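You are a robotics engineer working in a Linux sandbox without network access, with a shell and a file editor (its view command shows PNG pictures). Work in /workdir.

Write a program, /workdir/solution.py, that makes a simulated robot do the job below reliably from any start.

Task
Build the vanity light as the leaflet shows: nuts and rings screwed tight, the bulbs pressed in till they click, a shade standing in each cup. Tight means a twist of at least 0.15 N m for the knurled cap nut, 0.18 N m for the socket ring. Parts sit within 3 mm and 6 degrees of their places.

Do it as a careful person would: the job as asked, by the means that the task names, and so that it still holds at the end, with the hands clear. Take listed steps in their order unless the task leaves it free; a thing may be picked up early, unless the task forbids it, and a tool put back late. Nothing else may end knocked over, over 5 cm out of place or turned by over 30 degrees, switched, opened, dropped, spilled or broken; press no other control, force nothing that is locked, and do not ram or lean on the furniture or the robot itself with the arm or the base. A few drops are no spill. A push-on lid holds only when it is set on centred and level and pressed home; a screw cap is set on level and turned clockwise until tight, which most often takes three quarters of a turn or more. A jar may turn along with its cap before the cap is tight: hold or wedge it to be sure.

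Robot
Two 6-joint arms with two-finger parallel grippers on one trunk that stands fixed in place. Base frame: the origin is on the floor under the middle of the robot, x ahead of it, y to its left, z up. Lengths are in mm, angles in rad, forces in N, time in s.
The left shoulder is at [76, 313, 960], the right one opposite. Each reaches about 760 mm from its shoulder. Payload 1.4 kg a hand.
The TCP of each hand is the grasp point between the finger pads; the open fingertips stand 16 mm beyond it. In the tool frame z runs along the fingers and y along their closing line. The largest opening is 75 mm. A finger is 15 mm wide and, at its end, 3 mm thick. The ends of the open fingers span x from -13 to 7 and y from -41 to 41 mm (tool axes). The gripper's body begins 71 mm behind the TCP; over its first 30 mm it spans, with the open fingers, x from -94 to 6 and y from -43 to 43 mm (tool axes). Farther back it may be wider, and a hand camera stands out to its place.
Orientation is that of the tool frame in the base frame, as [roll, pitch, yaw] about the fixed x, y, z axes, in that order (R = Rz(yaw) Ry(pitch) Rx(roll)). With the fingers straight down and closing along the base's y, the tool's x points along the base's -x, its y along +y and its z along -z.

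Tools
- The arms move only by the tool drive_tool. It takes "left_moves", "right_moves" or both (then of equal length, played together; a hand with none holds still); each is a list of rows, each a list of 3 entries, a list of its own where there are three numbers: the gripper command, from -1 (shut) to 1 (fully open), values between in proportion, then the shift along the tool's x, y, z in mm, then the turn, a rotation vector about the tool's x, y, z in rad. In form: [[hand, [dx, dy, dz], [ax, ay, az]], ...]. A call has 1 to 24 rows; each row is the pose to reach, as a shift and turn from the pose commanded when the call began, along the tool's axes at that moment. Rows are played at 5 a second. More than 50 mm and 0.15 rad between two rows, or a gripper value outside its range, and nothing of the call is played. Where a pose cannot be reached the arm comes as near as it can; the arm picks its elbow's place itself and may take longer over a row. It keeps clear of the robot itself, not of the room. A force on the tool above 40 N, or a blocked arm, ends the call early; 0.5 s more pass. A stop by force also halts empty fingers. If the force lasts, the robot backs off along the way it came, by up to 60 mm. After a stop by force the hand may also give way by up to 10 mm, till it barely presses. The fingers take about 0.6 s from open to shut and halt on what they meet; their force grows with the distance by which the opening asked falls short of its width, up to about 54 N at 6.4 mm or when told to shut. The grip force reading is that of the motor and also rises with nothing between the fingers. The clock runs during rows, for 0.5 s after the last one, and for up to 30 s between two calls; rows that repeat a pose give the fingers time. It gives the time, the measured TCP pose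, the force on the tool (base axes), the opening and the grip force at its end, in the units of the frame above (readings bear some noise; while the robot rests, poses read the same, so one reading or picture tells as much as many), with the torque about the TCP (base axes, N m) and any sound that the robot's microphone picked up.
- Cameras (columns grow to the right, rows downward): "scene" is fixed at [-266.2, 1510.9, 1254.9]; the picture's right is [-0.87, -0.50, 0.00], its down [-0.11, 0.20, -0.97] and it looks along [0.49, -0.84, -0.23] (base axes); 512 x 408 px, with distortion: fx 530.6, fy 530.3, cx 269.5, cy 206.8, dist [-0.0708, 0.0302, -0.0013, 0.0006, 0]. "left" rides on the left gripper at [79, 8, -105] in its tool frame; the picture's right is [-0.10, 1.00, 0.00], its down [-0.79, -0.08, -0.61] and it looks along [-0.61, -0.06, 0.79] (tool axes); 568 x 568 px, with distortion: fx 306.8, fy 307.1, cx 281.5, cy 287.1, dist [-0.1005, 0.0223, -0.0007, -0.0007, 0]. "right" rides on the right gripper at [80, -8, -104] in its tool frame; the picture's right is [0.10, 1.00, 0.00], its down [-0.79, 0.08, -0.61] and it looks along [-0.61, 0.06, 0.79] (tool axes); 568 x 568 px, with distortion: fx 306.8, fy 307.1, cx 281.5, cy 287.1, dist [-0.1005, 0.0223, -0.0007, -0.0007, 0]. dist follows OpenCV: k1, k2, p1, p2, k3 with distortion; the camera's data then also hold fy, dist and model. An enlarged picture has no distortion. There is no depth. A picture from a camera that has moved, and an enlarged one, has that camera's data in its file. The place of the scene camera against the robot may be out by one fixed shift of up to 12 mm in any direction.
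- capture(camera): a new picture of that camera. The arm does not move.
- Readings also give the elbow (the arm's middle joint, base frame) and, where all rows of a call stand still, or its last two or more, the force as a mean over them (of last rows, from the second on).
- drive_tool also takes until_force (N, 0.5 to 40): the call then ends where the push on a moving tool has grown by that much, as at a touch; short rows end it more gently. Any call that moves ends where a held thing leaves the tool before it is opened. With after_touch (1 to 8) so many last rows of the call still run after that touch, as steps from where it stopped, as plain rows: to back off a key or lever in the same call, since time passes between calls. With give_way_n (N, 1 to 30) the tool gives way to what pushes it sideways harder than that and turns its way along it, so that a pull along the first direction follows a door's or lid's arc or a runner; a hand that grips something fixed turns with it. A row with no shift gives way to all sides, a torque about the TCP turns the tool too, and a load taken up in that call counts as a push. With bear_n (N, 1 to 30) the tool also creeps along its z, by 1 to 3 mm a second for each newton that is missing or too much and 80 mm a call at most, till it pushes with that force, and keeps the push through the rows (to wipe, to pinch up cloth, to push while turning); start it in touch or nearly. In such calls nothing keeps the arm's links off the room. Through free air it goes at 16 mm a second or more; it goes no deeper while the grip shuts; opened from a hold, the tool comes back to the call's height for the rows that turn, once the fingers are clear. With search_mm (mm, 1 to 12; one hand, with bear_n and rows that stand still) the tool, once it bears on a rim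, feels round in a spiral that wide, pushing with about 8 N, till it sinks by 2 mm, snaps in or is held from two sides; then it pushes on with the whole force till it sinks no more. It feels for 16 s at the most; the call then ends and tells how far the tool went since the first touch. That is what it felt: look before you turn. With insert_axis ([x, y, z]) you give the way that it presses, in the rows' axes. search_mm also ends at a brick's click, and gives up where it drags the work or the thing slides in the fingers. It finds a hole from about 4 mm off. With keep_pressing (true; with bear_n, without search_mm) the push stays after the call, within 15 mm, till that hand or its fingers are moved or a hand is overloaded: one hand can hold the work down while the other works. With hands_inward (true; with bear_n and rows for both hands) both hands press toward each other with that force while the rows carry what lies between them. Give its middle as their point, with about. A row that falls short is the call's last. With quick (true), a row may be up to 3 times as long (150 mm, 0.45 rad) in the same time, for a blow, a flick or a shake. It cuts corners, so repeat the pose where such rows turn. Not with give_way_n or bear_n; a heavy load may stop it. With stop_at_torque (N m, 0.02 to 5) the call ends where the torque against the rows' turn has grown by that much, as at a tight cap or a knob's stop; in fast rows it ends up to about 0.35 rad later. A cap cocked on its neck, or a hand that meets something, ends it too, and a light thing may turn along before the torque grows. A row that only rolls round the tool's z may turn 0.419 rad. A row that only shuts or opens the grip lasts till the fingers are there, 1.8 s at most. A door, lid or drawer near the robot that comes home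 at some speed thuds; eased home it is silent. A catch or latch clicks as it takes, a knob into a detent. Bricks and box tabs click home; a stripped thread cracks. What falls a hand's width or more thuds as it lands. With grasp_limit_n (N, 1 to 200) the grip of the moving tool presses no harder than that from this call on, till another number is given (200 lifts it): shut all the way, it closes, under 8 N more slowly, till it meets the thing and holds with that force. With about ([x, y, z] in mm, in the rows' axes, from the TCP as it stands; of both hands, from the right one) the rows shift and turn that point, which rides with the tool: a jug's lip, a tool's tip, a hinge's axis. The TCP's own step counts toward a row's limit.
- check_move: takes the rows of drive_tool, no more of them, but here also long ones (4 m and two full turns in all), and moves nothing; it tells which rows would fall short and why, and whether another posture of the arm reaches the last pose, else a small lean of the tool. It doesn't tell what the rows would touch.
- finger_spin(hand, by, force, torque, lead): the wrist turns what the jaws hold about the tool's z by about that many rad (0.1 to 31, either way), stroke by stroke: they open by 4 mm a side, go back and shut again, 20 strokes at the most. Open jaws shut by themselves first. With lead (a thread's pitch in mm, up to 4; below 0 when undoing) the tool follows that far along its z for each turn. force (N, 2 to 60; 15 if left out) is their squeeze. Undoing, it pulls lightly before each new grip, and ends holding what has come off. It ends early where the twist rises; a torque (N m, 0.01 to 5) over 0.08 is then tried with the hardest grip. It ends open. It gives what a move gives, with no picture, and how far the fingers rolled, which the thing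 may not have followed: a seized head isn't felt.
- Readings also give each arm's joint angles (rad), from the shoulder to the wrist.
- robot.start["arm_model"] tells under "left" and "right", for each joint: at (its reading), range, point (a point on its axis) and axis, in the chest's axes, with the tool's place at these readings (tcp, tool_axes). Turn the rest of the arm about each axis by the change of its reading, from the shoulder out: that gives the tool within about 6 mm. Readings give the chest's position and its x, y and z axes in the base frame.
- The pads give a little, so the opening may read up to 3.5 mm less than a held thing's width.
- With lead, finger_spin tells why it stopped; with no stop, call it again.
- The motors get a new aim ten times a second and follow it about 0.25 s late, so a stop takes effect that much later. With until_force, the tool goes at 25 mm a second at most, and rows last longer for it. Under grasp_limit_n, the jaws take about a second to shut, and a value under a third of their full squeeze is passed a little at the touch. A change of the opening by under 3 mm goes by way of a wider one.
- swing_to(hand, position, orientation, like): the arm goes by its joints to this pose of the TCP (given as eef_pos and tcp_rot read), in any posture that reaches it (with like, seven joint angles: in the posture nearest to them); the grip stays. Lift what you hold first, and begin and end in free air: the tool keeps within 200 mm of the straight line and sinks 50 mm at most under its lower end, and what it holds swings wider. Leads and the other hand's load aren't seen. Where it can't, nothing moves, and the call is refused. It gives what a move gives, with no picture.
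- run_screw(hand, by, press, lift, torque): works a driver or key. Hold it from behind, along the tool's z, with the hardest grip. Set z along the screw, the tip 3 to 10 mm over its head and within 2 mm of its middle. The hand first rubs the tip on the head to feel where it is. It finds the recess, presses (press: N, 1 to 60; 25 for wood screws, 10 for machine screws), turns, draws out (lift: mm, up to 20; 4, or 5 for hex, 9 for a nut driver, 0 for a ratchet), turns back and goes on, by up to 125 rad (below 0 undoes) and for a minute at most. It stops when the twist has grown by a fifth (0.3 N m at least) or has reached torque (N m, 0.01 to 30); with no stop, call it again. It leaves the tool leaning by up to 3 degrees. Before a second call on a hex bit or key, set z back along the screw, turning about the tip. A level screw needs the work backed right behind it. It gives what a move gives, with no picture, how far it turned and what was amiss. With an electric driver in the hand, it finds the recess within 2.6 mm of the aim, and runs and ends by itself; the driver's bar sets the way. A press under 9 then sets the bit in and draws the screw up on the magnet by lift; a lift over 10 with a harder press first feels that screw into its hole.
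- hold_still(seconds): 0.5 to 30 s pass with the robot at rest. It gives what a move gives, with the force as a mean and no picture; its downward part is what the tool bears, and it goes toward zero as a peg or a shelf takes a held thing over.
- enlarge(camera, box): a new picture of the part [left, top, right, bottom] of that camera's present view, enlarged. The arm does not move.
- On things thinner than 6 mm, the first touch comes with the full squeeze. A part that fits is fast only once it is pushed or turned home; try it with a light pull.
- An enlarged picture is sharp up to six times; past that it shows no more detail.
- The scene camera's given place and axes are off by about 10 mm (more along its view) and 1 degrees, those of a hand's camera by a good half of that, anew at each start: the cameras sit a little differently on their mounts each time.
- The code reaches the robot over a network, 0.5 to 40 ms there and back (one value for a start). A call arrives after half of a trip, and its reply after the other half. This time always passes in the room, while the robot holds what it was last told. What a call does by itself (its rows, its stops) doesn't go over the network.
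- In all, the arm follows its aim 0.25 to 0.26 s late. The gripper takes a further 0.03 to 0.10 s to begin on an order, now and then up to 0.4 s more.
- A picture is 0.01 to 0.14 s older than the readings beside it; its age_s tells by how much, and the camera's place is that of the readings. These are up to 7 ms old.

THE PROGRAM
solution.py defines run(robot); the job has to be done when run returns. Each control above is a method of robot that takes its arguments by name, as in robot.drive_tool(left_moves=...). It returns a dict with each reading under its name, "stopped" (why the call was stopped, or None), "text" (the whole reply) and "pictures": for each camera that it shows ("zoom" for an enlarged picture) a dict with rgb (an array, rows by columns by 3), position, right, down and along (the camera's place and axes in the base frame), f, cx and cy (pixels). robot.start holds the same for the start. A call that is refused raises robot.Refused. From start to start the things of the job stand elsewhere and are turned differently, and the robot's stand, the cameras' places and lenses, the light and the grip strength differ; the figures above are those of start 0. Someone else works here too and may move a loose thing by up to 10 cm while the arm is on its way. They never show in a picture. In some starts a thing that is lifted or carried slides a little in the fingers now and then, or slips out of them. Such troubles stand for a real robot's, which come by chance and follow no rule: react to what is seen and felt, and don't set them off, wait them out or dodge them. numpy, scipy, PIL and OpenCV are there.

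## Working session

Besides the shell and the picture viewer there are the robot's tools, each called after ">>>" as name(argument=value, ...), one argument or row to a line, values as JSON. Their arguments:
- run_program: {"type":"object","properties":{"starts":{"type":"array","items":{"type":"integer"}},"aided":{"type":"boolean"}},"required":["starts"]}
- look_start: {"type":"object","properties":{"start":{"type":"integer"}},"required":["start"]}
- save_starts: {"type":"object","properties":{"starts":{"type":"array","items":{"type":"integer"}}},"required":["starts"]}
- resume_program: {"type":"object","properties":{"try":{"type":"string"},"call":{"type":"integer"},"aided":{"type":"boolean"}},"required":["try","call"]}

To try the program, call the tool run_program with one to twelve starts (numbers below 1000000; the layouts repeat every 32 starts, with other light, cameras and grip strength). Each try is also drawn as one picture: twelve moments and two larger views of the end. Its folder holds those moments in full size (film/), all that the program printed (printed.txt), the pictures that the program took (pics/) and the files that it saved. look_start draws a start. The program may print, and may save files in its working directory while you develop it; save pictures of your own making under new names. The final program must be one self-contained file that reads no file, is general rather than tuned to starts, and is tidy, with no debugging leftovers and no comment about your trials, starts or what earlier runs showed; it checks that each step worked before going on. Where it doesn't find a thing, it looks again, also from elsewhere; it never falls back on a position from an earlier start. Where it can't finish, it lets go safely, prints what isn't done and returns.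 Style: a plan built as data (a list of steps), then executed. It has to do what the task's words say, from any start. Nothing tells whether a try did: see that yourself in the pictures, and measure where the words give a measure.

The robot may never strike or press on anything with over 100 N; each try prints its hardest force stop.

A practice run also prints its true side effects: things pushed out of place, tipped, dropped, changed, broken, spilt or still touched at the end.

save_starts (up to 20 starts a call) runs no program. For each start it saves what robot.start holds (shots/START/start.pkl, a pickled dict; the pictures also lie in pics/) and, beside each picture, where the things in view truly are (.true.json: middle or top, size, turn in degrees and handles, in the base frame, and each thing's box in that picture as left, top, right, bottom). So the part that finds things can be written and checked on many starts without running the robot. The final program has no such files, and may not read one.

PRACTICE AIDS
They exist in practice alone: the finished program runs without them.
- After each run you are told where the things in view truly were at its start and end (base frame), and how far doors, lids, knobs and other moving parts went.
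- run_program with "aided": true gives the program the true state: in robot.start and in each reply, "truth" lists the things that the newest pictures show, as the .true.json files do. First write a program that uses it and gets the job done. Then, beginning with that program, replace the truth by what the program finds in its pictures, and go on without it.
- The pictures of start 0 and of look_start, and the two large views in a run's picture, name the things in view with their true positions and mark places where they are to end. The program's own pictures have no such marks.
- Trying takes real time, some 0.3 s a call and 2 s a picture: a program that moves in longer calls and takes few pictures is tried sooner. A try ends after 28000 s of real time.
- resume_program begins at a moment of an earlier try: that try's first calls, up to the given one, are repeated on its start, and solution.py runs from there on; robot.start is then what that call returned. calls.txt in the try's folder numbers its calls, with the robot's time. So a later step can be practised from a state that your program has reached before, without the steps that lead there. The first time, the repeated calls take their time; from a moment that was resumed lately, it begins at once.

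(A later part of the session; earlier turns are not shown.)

```bash
cd /workdir/dev; cat src/c_vision.py src/d_belief.py
```

```text
# --------------------------------------------------------------------------
# Pictures: fitting a known shape to the edges in one view
# --------------------------------------------------------------------------

Outline = namedtuple('Outline', 'points pixels normals motion')
Sighting = namedtuple('Sighting', 'pose information gradient quality count')


class View:
    """A picture of an arm's camera."""

    def __init__(self, picture, arm):
        self.arm = arm
        self.rgb = np.asarray(picture['rgb'], np.uint8)
        self.size = np.array(self.rgb.shape[1::-1])
        self.focal = np.array([picture['f'], picture.get('fy', picture['f'])])
        self.centre = np.array([picture['cx'], picture['cy']])
        self.distortion = np.array(picture.get('dist', np.zeros(5)), float)
        self.fields = {}

    def project(self, points):
        """Pixels of points given in the camera's axes."""
        depth = np.maximum(points[..., 2], 1)
        x, y = points[..., 0] / depth, points[..., 1] / depth
        k1, k2, p1, p2, _ = self.distortion
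        square = np.minimum(x * x + y * y, 3)
        gain = 1 + square * (k1 + k2 * square)
        bent = [x * gain + 2 * p1 * x * y + p2 * (square + 2 * x * x),
                y * gain + 2 * p2 * x * y + p1 * (square + 2 * y * y)]
        return np.stack(bent, -1) * self.focal + self.centre

    def contains(self, points, margin=5):
        pixels = self.project(points)
        return (points[..., 2] > 25) & ((pixels > margin) & (pixels < self.size - 1 - margin)).all(-1)

    def indices(self, pixels):
        column, row = np.moveaxis(np.clip(pixels + 0.5, 0, self.size - 1).astype(int), -1, 0)
        return row, column

    def yellow(self, points):
        """How much more green than blue the picture has at these points."""
        colours = np.log(self.rgb[self.indices(self.project(points))] + 10.0)
        return colours[..., 1] - colours[..., 2]

    def field(self, blur):
        """Edge direction at each pixel as a double angle; clear edges have length 127."""
        level = max(0, round(2 * np.log2(blur)))
        if level not in self.fields:
            blur = 2 ** (level / 2)
            image = cv2.GaussianBlur(self.rgb.astype(np.float32), (0, 0), blur) * np.float32(blur / 8)
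            across, down = cv2.Sobel(image, -1, 1, 0), cv2.Sobel(image, -1, 0, 1)
            xx, xy, yy = (np.einsum('ijk,ijk->ij', a, b) for a, b in ((across, across), (across, down), (down, down)))
            self.fields[level] = (np.dstack([xx - yy, 2 * xy]) * (127 / (xx + yy + 50))[..., None]).astype(np.int8)
        return self.fields[level]

    def agreement(self, pixels, normals, blur):
        """From -1 to 1: how well the picture's edges run across these normals."""
        found = self.field(blur)[self.indices(pixels)]
        x, y = normals[..., 0], normals[..., 1]
        return (found[..., 0] * (x * x - y * y) + found[..., 1] * (2 * x * y)) / 127

    def nearest_edges(self, outline, reach):
        """Offset along each normal to the likeliest edge, and that edge's contrast."""
        steps = np.arange(-reach - 2.5, reach + 2.51, 0.5)
        normals = outline.normals[:, None]
        probes = outline.pixels[:, None] + steps[:, None] * normals
        profile = np.mean([cv2.remap(self.rgb, np.float32(probes + side * normals[..., ::-1] * [-1, 1]), None,
                                     cv2.INTER_LINEAR, borderMode=cv2.BORDER_REPLICATE)
                           for side in (-1.5, -0.5, 0.5, 1.5)], 0)
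        profile = cv2.GaussianBlur(profile, (7, 1), 1.4)[:, 3:-3]
        slope = length(profile[:, 2:] - profile[:, :-2])
        middle, steps = slope[:, 1:-1], steps[5:-5]
        peaks = (middle >= slope[:, :-2]) & (middle > slope[:, 2:])
        merit = peaks * middle / (middle + 15) * np.exp(-0.5 * (steps / (0.6 * reach)) ** 2)
        rows, best = np.arange(len(merit)), merit.argmax(1)
        before, peak, after = (slope[rows, best + i] for i in range(3))
        offsets = steps[best] + 0.25 * (before - after) / np.minimum(before - 2 * peak + after, -1e-6)
        found = merit[rows, best] > 0
        return np.where(found, offsets, 0), peak * found

    def outline(self, shape, seen, blockers):
        """The visible edges of a shape whose pose in the camera's axes is `seen`.

        `motion` tells how far each edge moves along its normal for a twist of the shape.
        """
        eye = inverse(seen)[:3, 3]
        points, tangents = shape.edges(eye)
        shown = self.contains(carry(seen, points))
        points, tangents = points[shown], tangents[shown]
        shown = ~shape.hides(points, eye)
        for other, from_camera in blockers:
            shown &= ~other.hides(carry(from_camera @ seen, points), from_camera[:3, 3])
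        points, tangents = points[shown], tangents[shown]
        pixels = self.project(carry(seen, points))
        slopes = np.stack([self.project(carry(seen, points + 0.01 * axis)) - pixels for axis in np.eye(3)], -1) / 0.01
        normals = unit(np.einsum('nij,nj->ni', slopes, tangents))[:, ::-1] * [-1, 1]
        shift = np.einsum('ni,nij->nj', normals, slopes)
        return Outline(points, pixels, normals, np.c_[shift, np.cross(points, shift)])


FEWEST_EDGES = 16


def search_coarsely(view, shape, seen, spread, blockers, budget):
    """Tries ever finer grids of poses within three times the spread's columns."""
    while True:
        outline = view.outline(shape, seen, blockers)
        if len(outline.points) < FEWEST_EDGES:
            return seen
        spread = spread @ np.linalg.svd(outline.motion @ spread, full_matrices=False)[2].T
        sizes = np.percentile(np.abs(outline.motion @ spread), 92, axis=0) + 1e-9
        if sizes.max() < 1:
            return seen
        step = 2.0
        while np.prod(2 * np.round(3 * sizes / step) + 1) > budget:
            step *= 1.15
        counts = np.round(3 * sizes / step)
        grid = np.stack(np.meshgrid(*[np.arange(-n, n + 1) for n in counts]), -1).reshape(-1, 6) * step / sizes
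        grid = grid[length(grid) < 3.6]
        few = slice(None, None, len(outline.points) // 130 + 1)
        trials = seen @ twisted(grid @ spread.T)
        merit = np.concatenate([
            view.agreement(view.project(carry(some, outline.points[few])), outline.normals[few], step / 2).mean(1)
            for some in np.array_split(trials, len(trials) // 1000 + 1)])
        seen = trials[np.argmax(merit - 0.006 * length(grid) ** 2)]
        spread = spread * np.minimum(0.7, 0.33 * step / sizes)


def track(view, shape, expected, covariance, blockers, budget=5000):
    """The pose near the expected one that fits the picture best; None if too little shows."""
    covariance = covariance + 1e-10 * np.eye(6)
    seen = search_coarsely(view, shape, expected, np.linalg.cholesky(covariance), blockers, budget)
    for reach in (4, 3, 3, 2, 2):
        outline = view.outline(shape, seen, blockers)
        count = len(outline.points)
        if count < FEWEST_EDGES:
            return None
        offsets, contrast = view.nearest_edges(outline, reach)
        noise = 0.3 + 0.06 * np.median(length(outline.motion[:, :3]))
        trust = contrast / (contrast + 12) / noise ** 2 / np.sqrt(count)
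        pull = twist_of(inverse(seen) @ expected)
        step = np.zeros(6)
        for _ in range(4):
            weights = trust / (1 + ((offsets - outline.motion @ step) / (noise + reach / 8)) ** 2)
            information = outline.motion.T @ (outline.motion * weights[:, None])
            gradient = outline.motion.T @ (weights * offsets)
            step = np.linalg.solve(np.eye(6) + covariance @ information, covariance @ gradient + pull)
        seen = seen @ twisted(step)
    missed = offsets - outline.motion @ step
    on_edge = view.agreement(outline.pixels + offsets[:, None] * outline.normals, outline.normals, 1)
    quality = np.mean(on_edge * (np.abs(missed) < 0.5 + 2 * noise) * (contrast > 0))
    return Sighting(seen, information, gradient - information @ step, quality, count)


# --------------------------------------------------------------------------
# What is believed: a Kalman filter over the poses of things and the arms' errors
# --------------------------------------------------------------------------

class Belief:
    def __init__(self):
        self.covariance = np.zeros((0, 0))
        self.members = []

    def enrol(self, member, size):
        """Adds unknowns that belong to a member and returns their place."""
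        known = len(self.covariance)
        self.covariance = np.pad(self.covariance, (0, size))
        self.members.append(member)
        return slice(known, known + size)

    def renew(self, block, covariance, keep=0.0):
        """Forgets what was known about a block, but for the part to keep."""
        self.covariance[block] *= keep
        self.covariance[:, block] *= keep
        self.covariance[block, block] += (1 - keep ** 2) * covariance

    def relation(self, camera, thing):
        """A thing's pose in a camera's axes, and how its twist depends on the unknowns."""
        sensitivity = adjoint(inverse(thing.pose())) @ (thing.sensitivity() - camera.sensitivity())
        return inverse(camera.pose()) @ thing.pose(), sensitivity

    def learn(self, camera, thing, sighting):
        taken = np.zeros(len(self.covariance))
        for _ in range(3):
            expected, sensitivity = self.relation(camera, thing)
            shared = self.covariance @ sensitivity.T
            gain = shared @ np.linalg.inv(np.eye(6) + sighting.information @ sensitivity @ shared)
            surprise = twist_of(inverse(expected) @ sighting.pose) + sensitivity @ taken
            step = gain @ (sighting.information @ surprise + sighting.gradient) - taken
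            for member in self.members:
                member.absorb(step[member.block])
            taken += step
        self.covariance -= gain @ sighting.information @ shared.T
        self.covariance = (self.covariance + self.covariance.T) / 2


class Frame:
    """An uncertain pose that stands in the room or rides on a parent."""

    def __init__(self, belief, where, spread, parent=None, axes=None):
        self.belief = belief
        self.block = belief.enrol(self, 6)
        self.put(where, spread, parent, axes)

    def put(self, where, spread, parent=None, axes=None):
        """Sets the pose anew; the spread is that of a twist in `axes`, upright ones by default."""
        self.parent = parent
        self.anchor = inverse(parent.pose()) @ where if parent else where
        self.belief.renew(self.block, np.zeros((6, 6)))
        self.loosen(spread, axes)

    def loosen(self, spread, axes=None):
        where = self.pose()
        root = adjoint(inverse(where) @ (pose(where[:3, 3]) if axes is None else axes)) * spread
        self.belief.covariance[self.block, self.block] += root @ root.T

    def pose(self):
        return self.parent.pose() @ self.anchor if self.parent else self.anchor

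    def sensitivity(self):
        """The twist in the room for a unit change of each unknown."""
        result = self.parent.sensitivity() if self.parent else np.zeros((6, len(self.belief.covariance)))
        result[:, self.block] += adjoint(self.pose())
        return result

    def absorb(self, step):
        self.anchor = self.anchor @ twisted(step)


def on_table(shift, yaw=0.002):
    """The spread of a thing that rests on a level surface."""
    return np.array([shift, shift, 0.1, 0.002, 0.002, yaw])


class Thing(Frame):
    def __init__(self, belief, kind, where, spread, parent=None):
        super().__init__(belief, where, spread, parent)
        self.kind, self.shape = kind, SHAPES[kind]
        self.radius = BOUNDS[kind][1]
        self.fitted = False

    def middle(self):
        return carry(self.pose(), BOUNDS[self.kind][0])
```

```bash
cd /workdir/dev; cat src/e_arm.py src/f_scene.py src/g_survey.py
```

```text
# --------------------------------------------------------------------------
# One arm: where it truly is, and how to move it in spite of its friction
# --------------------------------------------------------------------------

OFFSET_SPREAD = np.array([0.015, 0.015, 0.015, 0.04, 0.04, 0.04])
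SAG_SPREAD = np.array([0.001, 0.002, 0.002, 0.007, 0.007, 0.007])  # rad per N m
WOBBLE_SPREAD = np.array([0.0011, 0.0013, 0.0016, 0.002, 0.002, 0.002])  # play and reading noise
FRICTION_LAG = np.array([4.5, 24, 16, 15, 11, 11]) / 1000  # how far a moving joint trails its aim
RESTING_LAG = np.array([0, -3, -3, 0, 0, 0]) / 1000
STIFFNESS = np.array([80, 80, 80, 10, 10, 10])  # N m per rad
WEIGHTS = {'bar': 1.8, 'shade': 0.8}
ROW_SHIFT, ROW_TURN, ROWS_PER_CALL = 48.0, 0.145, 24


def spaced(waypoints, pace):
    """Joints along a path, one set a row, at most `pace` mm apart and slower at both ends."""
    waypoints = np.array(waypoints)
    fine = np.vstack([waypoints[:1]] + [np.linspace(a, b, 9)[1:] for a, b in zip(waypoints, waypoints[1:])])
    travel = np.r_[0, np.cumsum(row_sizes(fine) + 1e-9)]
    rows = int(travel[-1] / pace) + 2
    speed = np.minimum(1, np.minimum(np.arange(rows) + 1, rows - np.arange(rows)) / 2)
    marks = np.cumsum(speed) / speed.sum() * travel[-1]
    return np.array([np.interp(marks, travel, column) for column in fine.T]).T


def row_sizes(path):
    """The tool's steps along a path of joints; a turn counts like the shift that takes as long."""
    tools = chain(path)[0]
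    steps = inverse(tools[:-1]) @ tools[1:]
    turns = Rotation.from_matrix(steps[:, :3, :3]).magnitude()
    return np.maximum(length(steps[:, :3, 3]), turns * ROW_SHIFT / ROW_TURN)


class Arm:
    """`joints` are as read and `aim` as commanded; `pose` is the tool's believed true pose."""

    def __init__(self, robot, side, belief):
        self.robot, self.side, self.belief = robot, side, belief
        self.sign = 1 if side == 'left' else -1
        self.given_mount = pose((60, 300 * self.sign, 960))
        self.mount = Frame(belief, self.given_mount, (12, 7, 7, 0.01, 0.014, 0.003))
        self.block = belief.enrol(self, 18)
        self.errors = np.zeros((3, 6))  # offset, sag and wobble of each joint
        belief.renew(self.block, np.diag(np.r_[OFFSET_SPREAD, SAG_SPREAD, WOBBLE_SPREAD] ** 2))
        self.joints, self.opening = self.read_joints(robot.start), robot.start[side + '_grip_width']
        self.aim, self.grip = self.joints, FULL_OPENING
        self.held, self.calibrated = None, False
        picture = robot.start['pictures'][side]
        axes = Rotation.from_matrix(np.c_[picture['right'], picture['down'], picture['along']]).as_matrix()
        lens = self.pose() @ inverse(self.given_pose(self.joints)) @ pose(picture['position'], axes)
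        self.wide = View(picture, self)
        self.camera = Frame(belief, lens, (4, 4, 10, 0.006, 0.006, 0.006), self, lens)

    # Where the arm is

    def given_pose(self, joints):
        return self.given_mount @ chain(joints)[0]

    def true_joints(self, joints):
        offset, sag, wobble = self.errors
        return joints + offset + sag * gravity_torques(joints) + wobble

    def pose(self, joints=None):
        return self.mount.pose() @ chain(self.true_joints(self.joints if joints is None else joints))[0]

    def solve(self, tool):
        """The joint readings at which the tool truly has this pose."""
        true = joints_for(inverse(self.mount.pose()) @ tool)
        guess = 2 * true - self.true_joints(true)
        return guess + true - self.true_joints(guess)

    def bulk(self, joints):
        """Centres and radii of a few large balls that hold the whole arm."""
        tool, points, _ = chain(self.true_joints(joints))
        centres = np.concatenate([LINK_BALLS[:, :6] @ points, carry(tool, BULKY_HAND[:, :3])], -2)
        return carry(self.mount.pose(), centres), np.r_[LINK_BALLS[:, 6], BULKY_HAND[:, 3]]

    def balls(self, joints, opening, load=None):
        """Centres and radii of many small balls that fill the arm and its load."""
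        tool, points, _ = chain(self.true_joints(joints))
        load = np.zeros((0, 3)) if load is None else load
        hand = np.vstack([HAND_BALLS[:, :3] + np.outer(HAND_BALLS[:, 4], LEFT) * opening / 2, load])
        centres = np.concatenate([LINK_BALLS[:, :6] @ points, carry(tool, hand)], -2)
        radii = np.r_[LINK_BALLS[:, 6], HAND_BALLS[:, 3] + SPARE_ROOM, np.zeros(len(load))]
        return carry(self.mount.pose(), centres), radii

    def twists(self, joints):
        return adjoint(self.mount.pose()) @ joint_twists(self.true_joints(joints))

    def trimmed(self, riding, wanted, tolerances, leeway):
        """Joints that bring a frame riding on the tool near a pose; each joint moves only by about its leeway."""
        joints = self.joints
        for _ in range(3):
            at = self.pose(joints) @ riding
            slopes = adjoint(pose(-at[:3, 3])) @ self.twists(joints) / np.c_[tolerances]
            gone = slopes @ (joints - self.joints) + difference(wanted, at) / tolerances
            slopes = slopes * leeway
            joints = self.joints + leeway * np.linalg.solve(slopes.T @ slopes + np.eye(6), slopes.T @ gone)
        return joints

    def sensitivity(self):
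        result, twists = self.mount.sensitivity(), self.twists(self.joints)
        result[:, self.block] += np.hstack([twists, twists * gravity_torques(self.joints), twists])
        return result

    def absorb(self, step):
        self.errors += step.reshape(3, 6)

    def read_joints(self, reply):
        """The joints that fit both the angle readings and the pose reading."""
        angles = np.array(reply[self.side + '_joint angles'])[[0, 1, 3, 4, 5, 6]]
        joints = (angles - np.array([0, 0, 1, 1, 1, 0]) * np.pi / 2) * [-self.sign, 1, 1, 1, self.sign, self.sign]
        axes = Rotation.from_euler('xyz', reply[self.side + '_tcp_rot']).as_matrix()
        tool, scale = chain(joints)[0], np.repeat([0.003, 1], 3)
        miss = twist_of(inverse(self.given_mount @ tool) @ pose(reply[self.side + '_eef_pos'], axes)) * scale
        slopes = scale[:, None] * (adjoint(inverse(tool)) @ joint_twists(joints))
        return joints + np.linalg.solve(slopes.T @ slopes + np.eye(6), slopes.T @ miss)

    def assume(self, joints, opening):
        """Takes the arm to be at these joints; the farther it went, the more its wobble changed."""
        keep = 0.85 * np.exp(-length(joints - self.joints) / 0.3)
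        self.belief.renew(slice(self.block.stop - 6, self.block.stop), np.diag(WOBBLE_SPREAD ** 2), keep)
        self.errors[2] *= keep
        self.joints, self.opening = joints, opening

    def note(self, reply):
        self.assume(self.read_joints(reply), reply[self.side + '_grip_width'])
        self.reply = reply

    # How it moves

    def rows(self, aims):
        """The rows of drive_tool that lead from the present aim through these."""
        steps = [twist_of(step) for step in inverse(chain(self.aim)[0]) @ chain(aims)[0]]
        return [[2 * self.grip / FULL_OPENING - 1, step[:3].tolist(), step[3:].tolist()] for step in steps]

    def drive(self, aims, **options):
        """Commands these joints, a row each, with the present grip."""
        aims = np.vstack([self.aim, aims])
        aims[:, 2] = np.maximum(aims[:, 2], STRAIGHT_ELBOW + 0.05)
        while (long := np.flatnonzero(row_sizes(aims) > ROW_SHIFT)).size:
            aims = np.insert(aims, long + 1, (aims[long] + aims[long + 1]) / 2, 0)
        for some in np.array_split(aims[1:], (len(aims) - 2) // ROWS_PER_CALL + 1):
            reply = self.robot.drive_tool(**{self.side + '_moves': self.rows(some)}, **options)
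            self.note(reply)
            self.aim = some[-1]
            if reply['stopped'] or 'out of reach' in reply['text']:
                self.aim = self.joints
                raise Trouble(f'the {self.side} arm was stopped: {reply["stopped"] or "out of reach"}')

    def lead(self, joints, force):
        """How far the aim has to lie beyond these joints to bear the load and press with a force."""
        if not self.held:
            return RESTING_LAG
        twists = adjoint(pose(-carry(self.pose(joints), self.held.anchor[:3, 3]))) @ self.twists(joints)
        return RESTING_LAG + (force + WEIGHTS.get(self.held.kind, 0.2) * UP) @ twists[:3] / 1000 / STIFFNESS

    def follow(self, path, force=0.0, rest=1):
        """Makes the readings follow these joints by leading each moving joint by its friction lag."""
        at, way, aims = self.joints, np.zeros(6), []
        for joints in path:
            moving = np.abs(joints - at) > 0.0005
            way, at = np.where(moving, np.sign(joints - at), way), np.where(moving, joints, at)
            aims.append(joints + way * FRICTION_LAG + self.lead(joints, force))
        self.drive(aims + aims[-1:] * rest)

    def go(self, waypoints, pace=36.0, **options):
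        self.follow(spaced([self.joints] + list(waypoints), pace), **options)

    def glide(self, tool, pace=10.0, rest=2, **options):
        """Goes straight to a tool pose."""
        start = self.pose()
        step = twist_of(inverse(start) @ tool)
        self.go(self.solve(start @ twisted(np.outer(np.linspace(0, 1, 5)[1:], step))), pace, rest=rest, **options)

    def set_grip(self, opening, force=None):
        self.grip = float(np.clip(opening, 0, FULL_OPENING))
        self.drive([self.aim], **({'grasp_limit_n': force} if force else {}))

    # What it sees

    def picture(self):
        return View(self.robot.capture(camera=self.side)['pictures'][self.side], self)

    def close_up(self, point, span):
        """An enlarged picture of `span` mm around a point."""
        seen, wide = carry(inverse(self.camera.pose()), point), self.wide
        half = np.clip(wide.focal[0] * span / 2 / length(seen), wide.size[0] / 12, wide.size[0] / 2 - 1)
        middle = np.clip(wide.project(seen), half, wide.size - half)
        box = np.r_[middle - half, middle + half].round().tolist()
        return View(self.robot.enlarge(camera=self.side, box=box)['pictures']['zoom'], self)


# --------------------------------------------------------------------------
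# The scene: all things and both arms, what a picture says of them, and what is in the way
# --------------------------------------------------------------------------

GOOD_FIT, SURE_FIT = 0.4, 0.56
FAR_ENOUGH, ELBOW_ROOM = 30.0, 15.0
TOUCHABLE = {'table': 3.0, 'base': 1.0, 'bar': 3.0, 'rack': 1.0, 'cup': 1.0}  # a near miss of these is less grave
ROBOT_BODY = Hull(corners_of((-200, -500, 0), (135, 500, 895)))


class Scene:
    def __init__(self, robot):
        self.belief = Belief()
        self.arms = [Arm(robot, side, self.belief) for side in ('left', 'right')]
        self.fingers = {arm: Thing(self.belief, 'fingers', arm.pose(), (0.5, 0.2, 0.5, 0.002, 0.004, 0.002), arm)
                        for arm in self.arms}
        self.things = []
        self.base = self.table = None
        self.random = np.random.default_rng(0)

    def add(self, kind, where, spread, parent=None):
        self.things.append(Thing(self.belief, kind, where, spread, parent))
        return self.things[-1]

    def other(self, arm):
        return self.arms[arm is self.arms[0]]

    def hands(self, camera):
        return [(hand_shape(arm.opening), inverse(arm.pose()) @ camera) for arm in self.arms]

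    def blockers(self, camera, middle, radius, leave_out=None):
        """The things that may hide a ball from a camera, each with the camera's pose in its axes."""
        eye, sight = camera[:3, 3], middle - camera[:3, 3]
        found = []
        for thing in self.things:
            centre = thing.middle()
            share = np.clip((centre - eye) @ sight / (sight @ sight), 0, 1)
            near = length(eye + share * sight - centre) < thing.radius + radius
            if near and thing is not leave_out and thing.kind != 'table':
                found.append((thing.shape, inverse(thing.pose()) @ camera))
        return found

    def sight(self, view, thing, blockers, budget, tries):
        """The best fit of a thing; until one is sure, further tries start from other likely poses."""
        expected, sensitivity = self.belief.relation(view.arm.camera, thing)
        covariance = sensitivity @ self.belief.covariance @ sensitivity.T
        fits = [track(view, thing.shape, expected, covariance, blockers, budget)]
        for twist in self.random.multivariate_normal(np.zeros(6), covariance, tries - 1):
            if fits[-1] and fits[-1].quality > SURE_FIT:
                break
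            fits.append(track(view, thing.shape, expected @ twisted(twist), covariance / 5, blockers, budget))
        return max(filter(None, fits), key=lambda fit: fit.quality, default=None)

    def see_fingers(self, view):
        """Learns where a camera sits on its hand from the open fingers in its picture."""
        sighting = self.sight(view, self.fingers[view.arm], [], 10000, 5)
        if sighting and sighting.quality > SURE_FIT:
            self.belief.learn(view.arm.camera, self.fingers[view.arm], sighting)

    def observe(self, view, things, budget=5000, tries=1, enough=GOOD_FIT):
        """Learns from one picture; returns how well each thing fitted that should show in it."""
        fits = {}
        for thing in things:
            camera = view.arm.camera.pose()
            blockers = self.hands(camera) + self.blockers(camera, thing.middle(), thing.radius, thing)
            sighting = self.sight(view, thing, blockers, budget, tries)
            if sighting:
                fits[thing] = sighting.quality
                if sighting.quality > enough:
                    self.belief.learn(view.arm.camera, thing, sighting)
        return fits

    def clearance(self, arm, joints, opening, load=None, company=True):
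        """The least gap between an arm and all else, for each set of joints.

        `load` holds points of a carried part in tool axes; `company` says if the other arm counts.
        """
        things = [thing for thing in self.things if thing is not arm.held]
        middles, reaches = np.array([thing.middle() for thing in things]), [thing.radius for thing in things]
        other_centres, other_radii = self.other(arm).bulk(self.other(arm).joints)
        result = []
        for some in np.array_split(joints, len(joints) // 150 + 1):
            centres, radii = arm.balls(some, opening, load)
            points, radii = centres.reshape(-1, 3), np.tile(radii, len(some))
            gaps = np.minimum(ROBOT_BODY.distance(points) - radii, FAR_ENOUGH)
            if company:
                gaps = np.minimum(gaps, (cdist(points, other_centres) - other_radii).min(1) - radii - ELBOW_ROOM)
            for thing, near in zip(things, cdist(middles, points) - radii < np.add(reaches, FAR_ENOUGH)[:, None]):
                if near.any():
                    gap = thing.shape.distance(carry(inverse(thing.pose()), points[near])) - radii[near]
                    gaps[near] = np.minimum(gaps[near], gap + TOUCHABLE.get(thing.kind, 0))
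            result.append(gaps.reshape(centres.shape[:2]).min(1))
        return np.concatenate(result)


# --------------------------------------------------------------------------
# Finding things whose place is unknown, in many views at once
# --------------------------------------------------------------------------

Snapshot = namedtuple('Snapshot', 'view from_base hands')
Find = namedtuple('Find', 'quality kind where')

TILE, CELL = 48.0, 3.0
FOOT_RADIUS = {'nut': 11.4, 'sleeve': 14.9, 'cup': 28.5, 'ring': 16.2, 'bulb': 7.9, 'shade': 24.6}
GOLDEN_CORE = {'nut': 8 * UP, 'bulb': 35 * UP}


def grid(*ranges):
    return [values.ravel() for values in np.meshgrid(*ranges, indexing='ij')]


def tipped(kind, tilt):
    """A part tilted from upright, with its middle over the origin and its lowest point level with it."""
    where = pose(rotation=about(LEFT, tilt)) @ pose(-BOUNDS[kind][0])
    return shifted(where, -carry(where, SHAPES[kind].skin())[:, 2].min() * UP)


def fallen_poses(kind):
    """The ways in which a part can lie when it does not stand upright."""
    tilts = {'bulb': (1.57, 1.15), 'nut': (1.57, 2.3), 'cup': ()}.get(kind, (1.57,))
    yaws = np.arange(0, 2 * np.pi if kind in ('bulb', 'nut') else np.pi, np.pi / 8)
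    poses = [pose(rotation=about(UP, yaw)) @ tipped(kind, tilt) for tilt in tilts for yaw in yaws]
    return poses + [tipped(kind, np.pi)] * (kind == 'cup')


def goldenness(views, points):
    """From 0 for wood to 1 for brass or yellow: how the points look on average."""
    return np.mean([np.clip((view.yellow(carry(inverse(camera), points)) - view.wood) / 0.7, 0, 1)
                    for view, camera, _ in views], 0)


class Survey:
    """Pictures from several places, each with its camera's pose relative to the base."""

    def __init__(self, scene):
        self.scene, self.snapshots = scene, []

    def keep(self, view):
        camera = view.arm.camera.pose()
        view.fields.clear()
        table = carry(inverse(camera) @ self.scene.base.pose(), np.c_[tuple(grid(range(-320, 321, 20), range(-270, 0, 20), [0]))])
        view.wood = np.median(view.yellow(table[view.contains(table)])) if view.contains(table).any() else 0.35
        self.snapshots.append(Snapshot(view, inverse(self.scene.base.pose()) @ camera, self.scene.hands(camera)))

    def views_of(self, points, radius, count):
        """The nearest views that show most of the points, with their cameras and blockers."""
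        middle, found = points.mean(0), []
        cameras = self.scene.base.pose() @ np.array([snapshot.from_base for snapshot in self.snapshots])
        for i in np.argsort(length(cameras[:, :3, 3] - middle)):
            view, _, hands = self.snapshots[i]
            seen = carry(inverse(cameras[i]), points)
            shown = view.contains(seen, 10)
            if shown.mean() > 0.6 and len(found) < count:
                blockers = hands + self.scene.blockers(cameras[i], middle, radius)
                for shape, from_camera in blockers:
                    shown &= ~shape.hides(carry(from_camera, seen), from_camera[:3, 3])
                if shown.mean() > 0.6:
                    found.append((view, cameras[i], blockers))
        return found

    def fit(self, kind, where, spread):
        """Refines a guessed pose over the views and rates it."""
        middle, radius = BOUNDS[kind]
        middle = carry(where, middle)
        root = adjoint(inverse(where) @ pose(middle)) * spread
        covariance = root @ root.T
        views = self.views_of(middle + np.array([[0, 0, 15.0]]), radius, 7)
        for _ in range(2):
            ratings = []
            for view, camera, blockers in views:
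                slack = np.diag([0.3, 0.3, 0.3, 0, 0, 0]) ** 2
                sighting = track(view, SHAPES[kind], inverse(camera) @ where, covariance + slack, blockers, 1500)
                if sighting:
                    ratings.append((sighting.quality, min(sighting.count, 60)))
                if sighting and sighting.quality > 0.3:
                    information = np.linalg.solve(np.eye(6) + sighting.information @ slack, sighting.information)
                    gain = np.linalg.solve(np.eye(6) + covariance @ information, covariance)
                    step = twist_of(inverse(where) @ camera @ sighting.pose)
                    where = where @ twisted(covariance @ np.linalg.solve(covariance + slack + 1e-10 * np.eye(6), step))
                    covariance = gain
            quality = sum(q * n for q, n in ratings) / (sum(n for _, n in ratings) + 20)
            if quality < 0.25:
                break
        return Find(quality, kind, where)

    def free(self, points, margin):
        """Whether points keep this far from all known things that stand on the table."""
        gaps = [np.minimum(thing.shape.distance(carry(inverse(thing.pose()), points)),
                           length((points - thing.middle())[:, :2]) - FOOT_RADIUS.get(thing.kind, 0))
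                for thing in self.scene.things if thing.kind != 'table']
        return np.min(gaps, 0) > margin

    def tiles(self):
        """Patches of free table: the cells of each and the views that show it."""
        across = np.arange(0, TILE, CELL)
        patch = np.c_[tuple(grid(across, across, [0]))]
        found = []
        for corner in zip(*grid(np.arange(0, 560, TILE), np.arange(-360, 360, TILE), [0])):
            cells = carry(self.scene.table.pose(), patch + corner)
            cells = cells[self.free(cells + 14 * UP, 1.5)]
            views = self.views_of(cells[::7] + 12 * UP, TILE, 6) if len(cells) else []
            if views:
                found.append((cells, views))
        return found

    @staticmethod
    def best_cell(kind, rest, cells, views):
        """The score and pose of the cell at which a part in this resting pose best explains the views."""
        if kind in GOLDEN_CORE:
            cells = cells[goldenness(views, cells + carry(rest, GOLDEN_CORE[kind])) > 0.45]
        if not len(cells):
            return 0, rest
        middle, scores = cells.mean(0), [np.zeros(len(cells))]
        for view, camera, _ in views:
            seen = inverse(camera) @ shifted(rest, middle)
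            outline = view.outline(SHAPES[kind], seen, [])
            if len(outline.points) >= FEWEST_EDGES:
                few = np.linspace(0, len(outline.points) - 1, 36).astype(int)
                points = carry(seen, outline.points[few]) + ((cells - middle) @ camera[:3, :3])[:, None]
                scores.append(view.agreement(view.project(points), outline.normals[few], 1.4).mean(1))
        score = np.sum(scores, 0) / (len(scores) - 0.5)
        return score.max(), shifted(rest, cells[score.argmax()])

    def search(self, kind, rests, tiles, spread, count):
        """Fits the most promising guesses for one kind of part."""
        guesses = [self.best_cell(kind, rest, cells, views) for cells, views in tiles for rest in rests]
        guesses.sort(key=lambda guess: -guess[0])
        chosen = []
        for score, where in guesses:
            new = all(length(twist_of(inverse(other) @ where) * [1, 1, 1, 30, 30, 0]) > 8 for other in chosen[:count])
            if len(chosen) < count and score > 0.12 and new:
                chosen.append(where)
        finds = [self.fit(kind, where, spread) for where in chosen]
        return [self.best_spin(find, spread) if kind == 'bulb' and find.quality > 0.3 else find for find in finds]

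    def best_spin(self, find, spread):
        """Tries a bulb in all turns about its own axis."""
        spread = np.maximum(spread / 2, np.r_[0, 0, 0, 0.2 * np.abs(find.where[:3, 2])])
        spins = pose(rotation=about(UP, np.arange(6) * np.pi / 6))
        return max((self.fit(find.kind, find.where @ spin, spread) for spin in spins), key=lambda fit: fit.quality)

    def accept(self, finds, missing):
        """Adds the best finds that do not overlap to the scene and takes them off the missing list."""
        for quality, kind, where in sorted(finds, key=lambda find: -find.quality):
            sure = quality > (0.37 if kind in GOLDEN_CORE else 0.45)
            if kind in missing and sure and self.free(carry(where, BOUNDS[kind][0][None]), 3)[0]:
                missing.remove(kind)
                self.scene.add(kind, where, resting_spread(kind, where, 1.2), self.scene.base)

    def find_parts(self, missing):
        """Looks for upright parts, the large ones first as they hide others, then for fallen ones."""
        rounds = [({'shade', 'cup'}, False), ({'ring', 'sleeve'}, False), (FOOT_RADIUS, False), (FOOT_RADIUS, True)]
        for kinds, fallen in rounds:
            sought = sorted(set(missing) & set(kinds))
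            tiles = self.tiles() if sought else []
            spread = np.repeat([2.5, 0.15], 3) if fallen else on_table(2)
            self.accept([find for kind in sought for find in self.search(
                kind, fallen_poses(kind) if fallen else [np.eye(4)], tiles, spread, missing.count(kind) + 6)], missing)


def resting_spread(kind, where, shift):
    if abs(where[2, 2]) > 0.98:
        return on_table(shift, 0.01 if kind in ('bar', 'rack') else 0.002)
    return np.array([shift, shift, 1, 0.04, 0.04, 0.06])
```

```bash
cd /workdir/dev; cat src/h_planning.py src/i_skills.py
```

```text
# --------------------------------------------------------------------------
# Planning: how to hold a part, from where to look, and which way to go
# --------------------------------------------------------------------------

Handling = namedtuple('Handling', 'width heights squeeze')
Choice = namedtuple('Choice', 'cost arm grasp goal')

# The width between the pads, how high over the part's foot the fingertips may end, and the grip force.
HANDLING = {
    'bar': Handling(56.0, (2.0,), 50),
    'nut': Handling(22.8, (2.5,), 25),
    'sleeve': Handling(29.8, (3.0,), 20),
    'cup': Handling(56.9, (2.5,), 20),
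    'ring': Handling(32.3, (8.0, 15.5), 25),
    'bulb': Handling(15.3, (22.0, 30.0), 20),
    'shade': Handling(49.1, (48.0, 62.0), 20),
}
HEADINGS = np.arange(36) * np.pi / 18
LEAST_GAP, HOVER = 4.0, 40.0


def opening_for(kind):
    return min(HANDLING[kind].width + 16, FULL_OPENING)


def fingertip_drop(tilt):
    """How far the fingertips reach below the pinch."""
    corners = np.array([(FINGER_FRONT, 0, FINGER[0, 0]), (FINGER[0, 1], 0, FINGER[0, 0])]) - PINCH
    return -(tool_axes(0, tilt)[..., 2, :] @ corners.T).min(-1)


def grasps_of(kind):
    """Tool poses in a part's axes, a row for each way to hold it and a column for each heading, and the rows' costs."""
    if kind == 'bar':
        along, tilt, lean = grid(np.arange(-60, 61, 20), np.arange(0, 0.7, 0.2), np.arange(-4, 5) * 0.13)
        height = HANDLING[kind].heights[0] + fingertip_drop(tilt) - 30 * np.abs(np.tan(lean))
        grasps = pose(np.c_[along, 0 * along, height], tool_axes(0, tilt, lean)) @ pose(-PINCH)
        return pose(rotation=about(UP, HEADINGS[::18])) @ grasps[:, None], (along / 30) ** 2 + tilt + 12 * np.abs(lean)
    tilt, tip, back = grid(np.arange(-0.9, 1.25, 0.15), HANDLING[kind].heights, (0, 5) if kind == 'bulb' else (0,))
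    height = tip + fingertip_drop(tilt)
    grasps = pose(np.outer(height, UP), tool_axes(0, tilt)) @ pose(-PINCH - np.outer(back, UP))
    costs = (tilt - 0.3) ** 2 + 0.02 * (tip - tip.min()) + back
    return pose(rotation=about(UP, HEADINGS)) @ grasps[:, None], costs


GRASPS = {kind: grasps_of(kind) for kind in HANDLING}


def raised(tool, height):
    """A tool moved up by this much, but square to its closing line."""
    across = tool[..., :3, 1]
    return shifted(tool, height * unit(UP - across * across[..., 2:]))


def strain(joints):
    """How awkward a posture is; endless beyond the joints' limits."""
    room = np.minimum(joints - JOINT_LOW, JOINT_HIGH - joints)
    cost = (np.exp(-room / [0.1, 0.1, 0.25, 0.1, 0.15, 0.1]) * [2, 2, 4, 2, 2, 2]).sum(-1)
    return np.where(room.min(-1) > 0, cost + 0.3 * joints[..., 4] ** 2 + 0.1 * joints[..., 5] ** 2, np.inf)


def load_of(arm):
    """Points of what an arm carries, in its tool's axes."""
    return carry(arm.held.anchor, arm.held.shape.skin()[::2]) if arm.held else None


class Planner:
    def __init__(self, scene):
        self.scene = scene

    def costs(self, arm, tools, opening):
        """The cost of passing through each series of tool poses; the first axis runs along the series."""
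        joints = arm.solve(tools)
        costs = strain(joints).max(0)
        gaps = np.full(costs.shape, FAR_ENOUGH)
        for stage in joints:
            open_ = np.isfinite(costs) & (gaps > LEAST_GAP)
            if open_.any():
                gaps[open_] = np.minimum(gaps[open_], self.scene.clearance(arm, stage[open_], opening, company=False))
        return np.where(gaps > LEAST_GAP, costs + 0.5 * np.maximum(LEAST_GAP + 2 - gaps, 0), np.inf)

    def grasp_costs(self, arm, kind, where, rise):
        """For each grasp, the cost of holding a part at this pose and of coming from `rise` above it."""
        tools = where @ GRASPS[kind][0]
        stages = [raised(tools, height) for height in np.linspace(0, rise, int(rise / 25) + 2)]
        costs = self.costs(arm, np.array(stages), opening_for(kind))
        return costs + np.where(np.abs(tools[..., 2, 1]) < (1 if kind == 'bar' else 0.1), 0, np.inf)

    @staticmethod
    def match(arm, kind, picking, placing, goal):
        """The best grasp for both ends of a carry, and the goal turned to suit it."""
        grasps, costs = GRASPS[kind]
        count = picking.shape[1]
        shifts = np.arange(0, count, count // 2 if kind in ('bar', 'bulb') else 1)
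        totals = np.array([costs[:, None] + picking + 1.5 * np.roll(placing, -shift, 1) for shift in shifts])
        shift, row, column = np.unravel_index(totals.argmin(), totals.shape)
        spin = pose(rotation=about(UP, 2 * np.pi * shifts[shift] / count))
        return Choice(totals.min(), arm, grasps[row, column], goal @ spin)

    def viewpoint(self, arm, target, heading, slant, distance, lowest=0.0, keep_off=()):
        """Joints from which the camera looks at a point about as asked, or None."""
        swing, dip, stretch, aside = grid(np.linspace(-0.6, 0.6, 9), np.linspace(-0.3, 0.45, 6),
                                          np.linspace(-0.2, 0.4, 5), (0.21, 0.55) if keep_off else (0.21,))
        axes = tool_axes(heading + swing, slant + dip - aside)
        eyes = target - (distance * (1 + stretch))[:, None] * tool_axes(heading + swing, slant + dip)[..., 2]
        tools = pose(eyes - axes @ arm.camera.anchor[:3, 3], axes)
        joints = arm.solve(tools)
        costs = swing ** 2 + 2 * dip ** 2 + 4 * stretch ** 2 + 0.05 * strain(joints)
        order = [i for i in np.argsort(costs) if np.isfinite(costs[i]) and tools[i, 2, 3] > lowest]
        for some in np.array_split(order, len(order) // 20 + 1) if order else ():
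            good = self.scene.clearance(arm, joints[some], FULL_OPENING) > 25
            own_centres, own_radii = arm.bulk(joints[some])
            for centres, radii in keep_off:
                good &= (length(own_centres[:, :, None] - centres) - own_radii[:, None] - radii).min((1, 2)) > 25
            if good.any():
                return joints[some[good.argmax()]]
        return None

    @staticmethod
    def drawn_back(arm, joints, height, back):
        """The postures of an arm that rises to a height and then comes nearer to its mount."""
        tool = arm.pose(joints)
        tool = shifted(tool, max(height - tool[2, 3], 0) * UP)
        inward = unit((arm.mount.pose() - tool)[:3, 3] * [1, 1, 0])
        postures = arm.solve(shifted(tool, np.outer([0, back], inward)))
        return list(np.clip(postures, np.minimum(JOINT_LOW, joints), np.maximum(JOINT_HIGH, joints)))

    def way(self, arm, target):
        """The shortest clear path of a few simple ones, or None."""
        paths = [[arm.joints, target]]
        for height, back, forth in zip(*grid(TABLE_HEIGHT + np.array([0, 90, 130, 180, 240, 310]), *[(0, 70, 160)] * 2)):
            paths.append([arm.joints] + self.drawn_back(arm, arm.joints, height, back)
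                         + self.drawn_back(arm, target, height, forth)[::-1] + [target])
        opening, load = max(arm.opening, 10), load_of(arm)
        ends = self.scene.clearance(arm, np.array([arm.joints, target]), opening, load)
        for path in sorted(paths, key=lambda path: row_sizes(np.array(path)).sum()):
            samples = spaced(path, 14)
            gone = np.cumsum(row_sizes(np.vstack([arm.joints, samples])))
            needed = np.minimum(20, np.minimum(ends[0] + 0.1 * gone, ends[1] + 0.1 * (gone[-1] - gone)) - 4)
            if all((self.scene.clearance(arm, samples[first::3], opening, load) > needed[first::3]).all()
                   for first in range(min(3, len(samples)))):
                return path[1:]
        return None


# --------------------------------------------------------------------------
# The worker: looking round, fetching parts and fitting them
# --------------------------------------------------------------------------

# Places to look at, ahead of and beside the base's middle, with the heading, slant and distance of the look.
LOOKS = [(-60, 0, -0.5, 0.7, 450), (-40, 30, -1.3, 0.5, 380), (-50, 60, 0.1, 0.45, 330), (-20, -20, -0.8, 0.85, 300),
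         (-170, 40, 0.45, 0.25, 330), (-150, 230, 0, 0.25, 340), (70, 260, 0, 0.65, 370), (-70, 260, -1.3, 0.5, 360),
         (-10, 200, -0.7, 0.45, 330)]
# The fixtures: where to expect each from the base's middle, its turn, and how far off that may be.
FIXTURES = [('table', (-280, 0, 0), 0, on_table(8, 0.01)),
            ('left leaflet', (55, 195, 0), 0, np.array([12, 12, 0.1, 0.002, 0.04, 0.005])),
            ('right leaflet', (55, -195, 0), 0, np.array([12, 12, 0.1, 0.002, 0.04, 0.005])),
            ('rack', (-90, 0, 0), -np.pi / 2, on_table(10, 0.03)),
            ('bar', (-220, 0, 0), -np.pi / 2, on_table(25, 0.05))]
SMOOTH_JOINTS = np.array([1, 0, 0, 1, 1, 1]) * 0.1  # the shoulder and the elbow stick and then jump
ALL_BUT_ELBOW = np.array([1, 1, 0, 1, 1, 1]) * 0.1
GRIP_PLAY = np.array([1.0, 0.1, 1.0, 0.005, 0.03, 0.005])  # how a part can move between the pads


class Worker:
    def __init__(self, robot):
        self.scene = Scene(robot)
        self.planner = Planner(self.scene)
        self.scene.base = self.scene.add('base', pose((560, -40, TABLE_HEIGHT), about(UP, -np.pi / 2)), on_table(55, 0.03))

    def beside_base(self, place, yaw=0.0):
        return self.scene.base.pose() @ pose(rotation=about(UP, np.pi / 2)) @ pose(place, about(UP, yaw))

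    # Getting about

    @staticmethod
    def parked(arm):
        return arm.solve(pose((300, 450 * arm.sign, 1020), tool_axes(0, 0.2)))

    def park(self, arm):
        path = self.planner.way(arm, self.parked(arm))
        if path is None:
            raise Trouble(f'the {arm.side} arm has no clear way out')
        arm.go(path)

    def travel(self, arm, joints):
        path = self.planner.way(arm, joints)
        if path is None:
            self.park(self.scene.other(arm))
            path = self.planner.way(arm, joints)
        if path is None:
            raise Trouble(f'the {arm.side} arm has no clear way')
        arm.go(path)

    # Looking

    def look_at(self, arm, ahead, aside, heading, slant, distance):
        """A picture of a place near the base, which also calibrates the arm; None if that fails."""
        target = self.beside_base((ahead, aside * arm.sign, 0))[:3, 3]
        joints = self.planner.viewpoint(arm, target, heading * arm.sign, slant, distance, TABLE_HEIGHT + 160)
        if joints is None:
            return None
        arm.grip = FULL_OPENING
        self.travel(arm, joints)
        view = arm.picture()
        self.scene.see_fingers(view)
        fits = self.scene.observe(view, [self.scene.base], 10000, 1 if arm.calibrated else 30, SURE_FIT)
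        arm.calibrated |= fits.get(self.scene.base, 0) > SURE_FIT
        return view if arm.calibrated else None

    def find_base(self):
        for arm in self.scene.arms:
            self.travel(arm, self.parked(arm))
        for arm in self.scene.arms:
            if any(self.look_at(arm, *look) for look in LOOKS[:3] for ahead in (0,)):
                break
            self.park(arm)
        self.fixtures = [self.scene.add(kind, self.beside_base(place, yaw), on_table(1), self.scene.base)
                         for kind, place, yaw, _ in FIXTURES]
        self.scene.table = self.fixtures[0]

    def look_round(self):
        survey = Survey(self.scene)
        for arm in self.scene.arms:
            for view in filter(None, (self.look_at(arm, *look) for look in LOOKS)):
                survey.keep(view)
            self.park(arm)
        return survey

    def find_everything(self, missing):
        self.find_base()
        survey = self.look_round()
        self.fit_fixtures(survey)
        survey.find_parts(missing)
        self.fit_fixtures(survey)

    def fit_fixtures(self, survey):
        for thing, (kind, place, yaw, spread) in zip(self.fixtures, FIXTURES):
            self.scene.things.remove(thing)
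            find = survey.fit(kind, self.beside_base(place, yaw), spread)
            self.scene.things.append(thing)
            if find.quality > 0.3:
                thing.put(find.where, resting_spread(kind, find.where, 1), self.scene.base)

    def watch(self, watcher, point, postures):
        """Brings one arm's camera to where it sees a point from another side than the busy arm does."""
        busy = self.scene.other(watcher)
        sight = point - (busy.pose(postures[-1]) @ busy.camera.anchor)[:3, 3]
        heading = -watcher.sign * np.clip(1.3 - busy.sign * -np.arctan2(sight[1], sight[0]), 0.6, 1.2)
        joints = self.planner.viewpoint(watcher, point, heading, 0.95, 290, TABLE_HEIGHT + 120,
                                        [busy.bulk(posture) for posture in postures])
        if joints is None:
            self.park(watcher)
        else:
            self.travel(watcher, joints)

    def inspect(self, arm, part, play=0.2):
        """Measures a carried part against the base with both cameras."""
        part.loosen(play * GRIP_PLAY, arm.pose() @ pose(PINCH))
        things = [self.scene.base] + [thing for thing in self.scene.things if thing.fitted] + [part]
        fits = []
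        for eye in (arm, self.scene.other(arm)):
            view = eye.close_up(part.pose()[:3, 3], max(100, 2.2 * part.radius))
            fits.append(self.scene.observe(view, things).get(part, 0))
        return max(fits)

    # Handling

    def settle(self, arm, tool):
        """Removes what is left of the pinch's error after a move."""
        wanted, tolerances = tool @ pose(PINCH), [1, 1, 0.3, 0.01, 0.01, 0.02]
        for _ in range(5):
            miss = difference(wanted, arm.pose() @ pose(PINCH))
            self.report('settle', miss)
            if -0.8 < miss[2] < 1.5 and abs(miss[:3] @ tool[:3, 1]) < 1.5 and abs(miss[:3] @ np.cross(tool[:3, 1], UP)) < 2:
                return
            joints = arm.trimmed(pose(PINCH), wanted, tolerances, ALL_BUT_ELBOW)
            if length(difference(wanted, arm.pose(joints) @ pose(PINCH))[:3]) > 1.5:
                joints = arm.solve(tool)
            arm.follow([np.where(np.abs(joints - arm.joints) > 0.001, joints, arm.joints)], rest=2)

    def pick(self, arm, part, grasp):
        handling = HANDLING[part.kind]
        arm.grip = opening_for(part.kind)
        self.travel(arm, arm.solve(raised(part.pose() @ grasp, HOVER)))
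        self.scene.observe(arm.picture(), self.scene.things)
        for height in (HOVER, 0):
            part.loosen(resting_spread(part.kind, part.pose(), 1))
            view = arm.close_up(part.middle(), max(70, 2.6 * part.radius))
            if self.scene.observe(view, [part]).get(part, 0) < GOOD_FIT:
                raise Trouble(f'the {part.kind} is not where it was')
            if height:
                arm.glide(part.pose() @ grasp)
        self.settle(arm, part.pose() @ grasp)
        arm.set_grip(0, handling.squeeze)
        if abs(arm.opening - handling.width + 1) > 4:
            raise Trouble(f'the fingers missed the {part.kind}')
        self.take_over(arm, part)
        arm.glide(raised(arm.pose(), HOVER), 14)

    @staticmethod
    def take_over(arm, part):
        """Notes that a part now rides on the hand, centred between the pads."""
        pinch = arm.pose() @ pose(PINCH)
        gripped = carry(inverse(part.pose()), pinch[:3, 3]) * ([1, 0, 1] if part.kind == 'bar' else UP)
        off_centre = carry(inverse(pinch) @ part.pose(), gripped)[1]
        part.put(shifted(part.pose(), -off_centre * pinch[:3, 1]), [1.5, 0.3, 1.5, 0.02, 0.04, 0.03], arm, pinch)
        arm.held = part

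    def let_go(self, arm, rise):
        part, arm.held = arm.held, None
        part.put(part.pose(), [1, 1, 1, 0.02, 0.02, 0.02], self.scene.base)
        arm.set_grip(opening_for(part.kind))
        arm.glide(raised(arm.pose(), rise), 14)

    def aim_error(self, arm, mouth):
        """By how much the carried part would miss the mouth if the shoulder alone lowered it."""
        wanted = self.scene.base.pose() @ mouth
        lowered = arm.trimmed(arm.held.anchor, wanted, [9, 9, 0.1, 9, 9, 9], ALL_BUT_ELBOW - SMOOTH_JOINTS)
        miss = difference(wanted, arm.pose(lowered) @ arm.held.anchor)
        self.report('aim', miss, arm.held.pose()[2, 3] - wanted[2, 3])
        return length(miss[:2]) + {'bar': 110, 'bulb': 6}.get(arm.held.kind, 0) * abs(miss[5])

    def line_up(self, arm, part, mouth):
        """Aims a carried part at the mouth, a pose on the base, with the joints that move smoothly."""
        tolerances = [0.1, 0.1, 0.1, 0.004, 0.02, 0.001] if part.kind == 'bar' else [0.1, 0.1, 0.1, 0.02, 0.02, 0.02]
        for _ in range(3):
            self.inspect(arm, part)
            if self.aim_error(arm, mouth) < 0.5:
                return
            urge = np.zeros(6)
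            for _ in range(6):
                before = arm.joints
                step = arm.trimmed(part.anchor, self.scene.base.pose() @ mouth, tolerances, ALL_BUT_ELBOW) - before
                step *= np.abs(step) * SMOOTH_JOINTS / 0.1 > [0.0005, 0, 0, 0.001, 0.001, 0.002]
                arm.follow([before + step + urge * (urge * step > 0)], rest=2)
                urge = np.where((arm.joints - before) * step < 0.4 * step ** 2, urge + 0.2 * FRICTION_LAG * np.sign(step), 0)
                if self.aim_error(arm, mouth) < 0.35:
                    break

    def report(self, *what):
        pass

    def sink(self, arm, depth):
        """Lowers the hand with the shoulder alone."""
        slope = (adjoint(pose(-arm.pose()[:3, 3])) @ arm.twists(arm.joints))[2, 1]
        arm.follow(arm.joints - np.outer(np.linspace(0, depth, 4)[1:] / slope, np.eye(6)[1]))

    def over(self, arm, place, height):
        """The tool pose that holds the carried part this high over a pose on the base."""
        return shifted(self.scene.base.pose() @ place, height * UP) @ inverse(arm.held.anchor)

    def thread_on(self, arm, part, mouth):
        self.travel(arm, arm.solve(self.over(arm, mouth, 18)))
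        self.inspect(arm, part, 3)
        arm.glide(self.over(arm, mouth, 6), 5)
        self.line_up(arm, part, mouth)
        self.sink(arm, (inverse(mouth) @ part_on_base(self.scene, part))[2, 3] + 6)
        self.inspect(arm, part)
        self.report('entered', twist_of(inverse(mouth) @ part_on_base(self.scene, part)))


def part_on_base(scene, part):
    return inverse(scene.base.pose()) @ part.pose()
```

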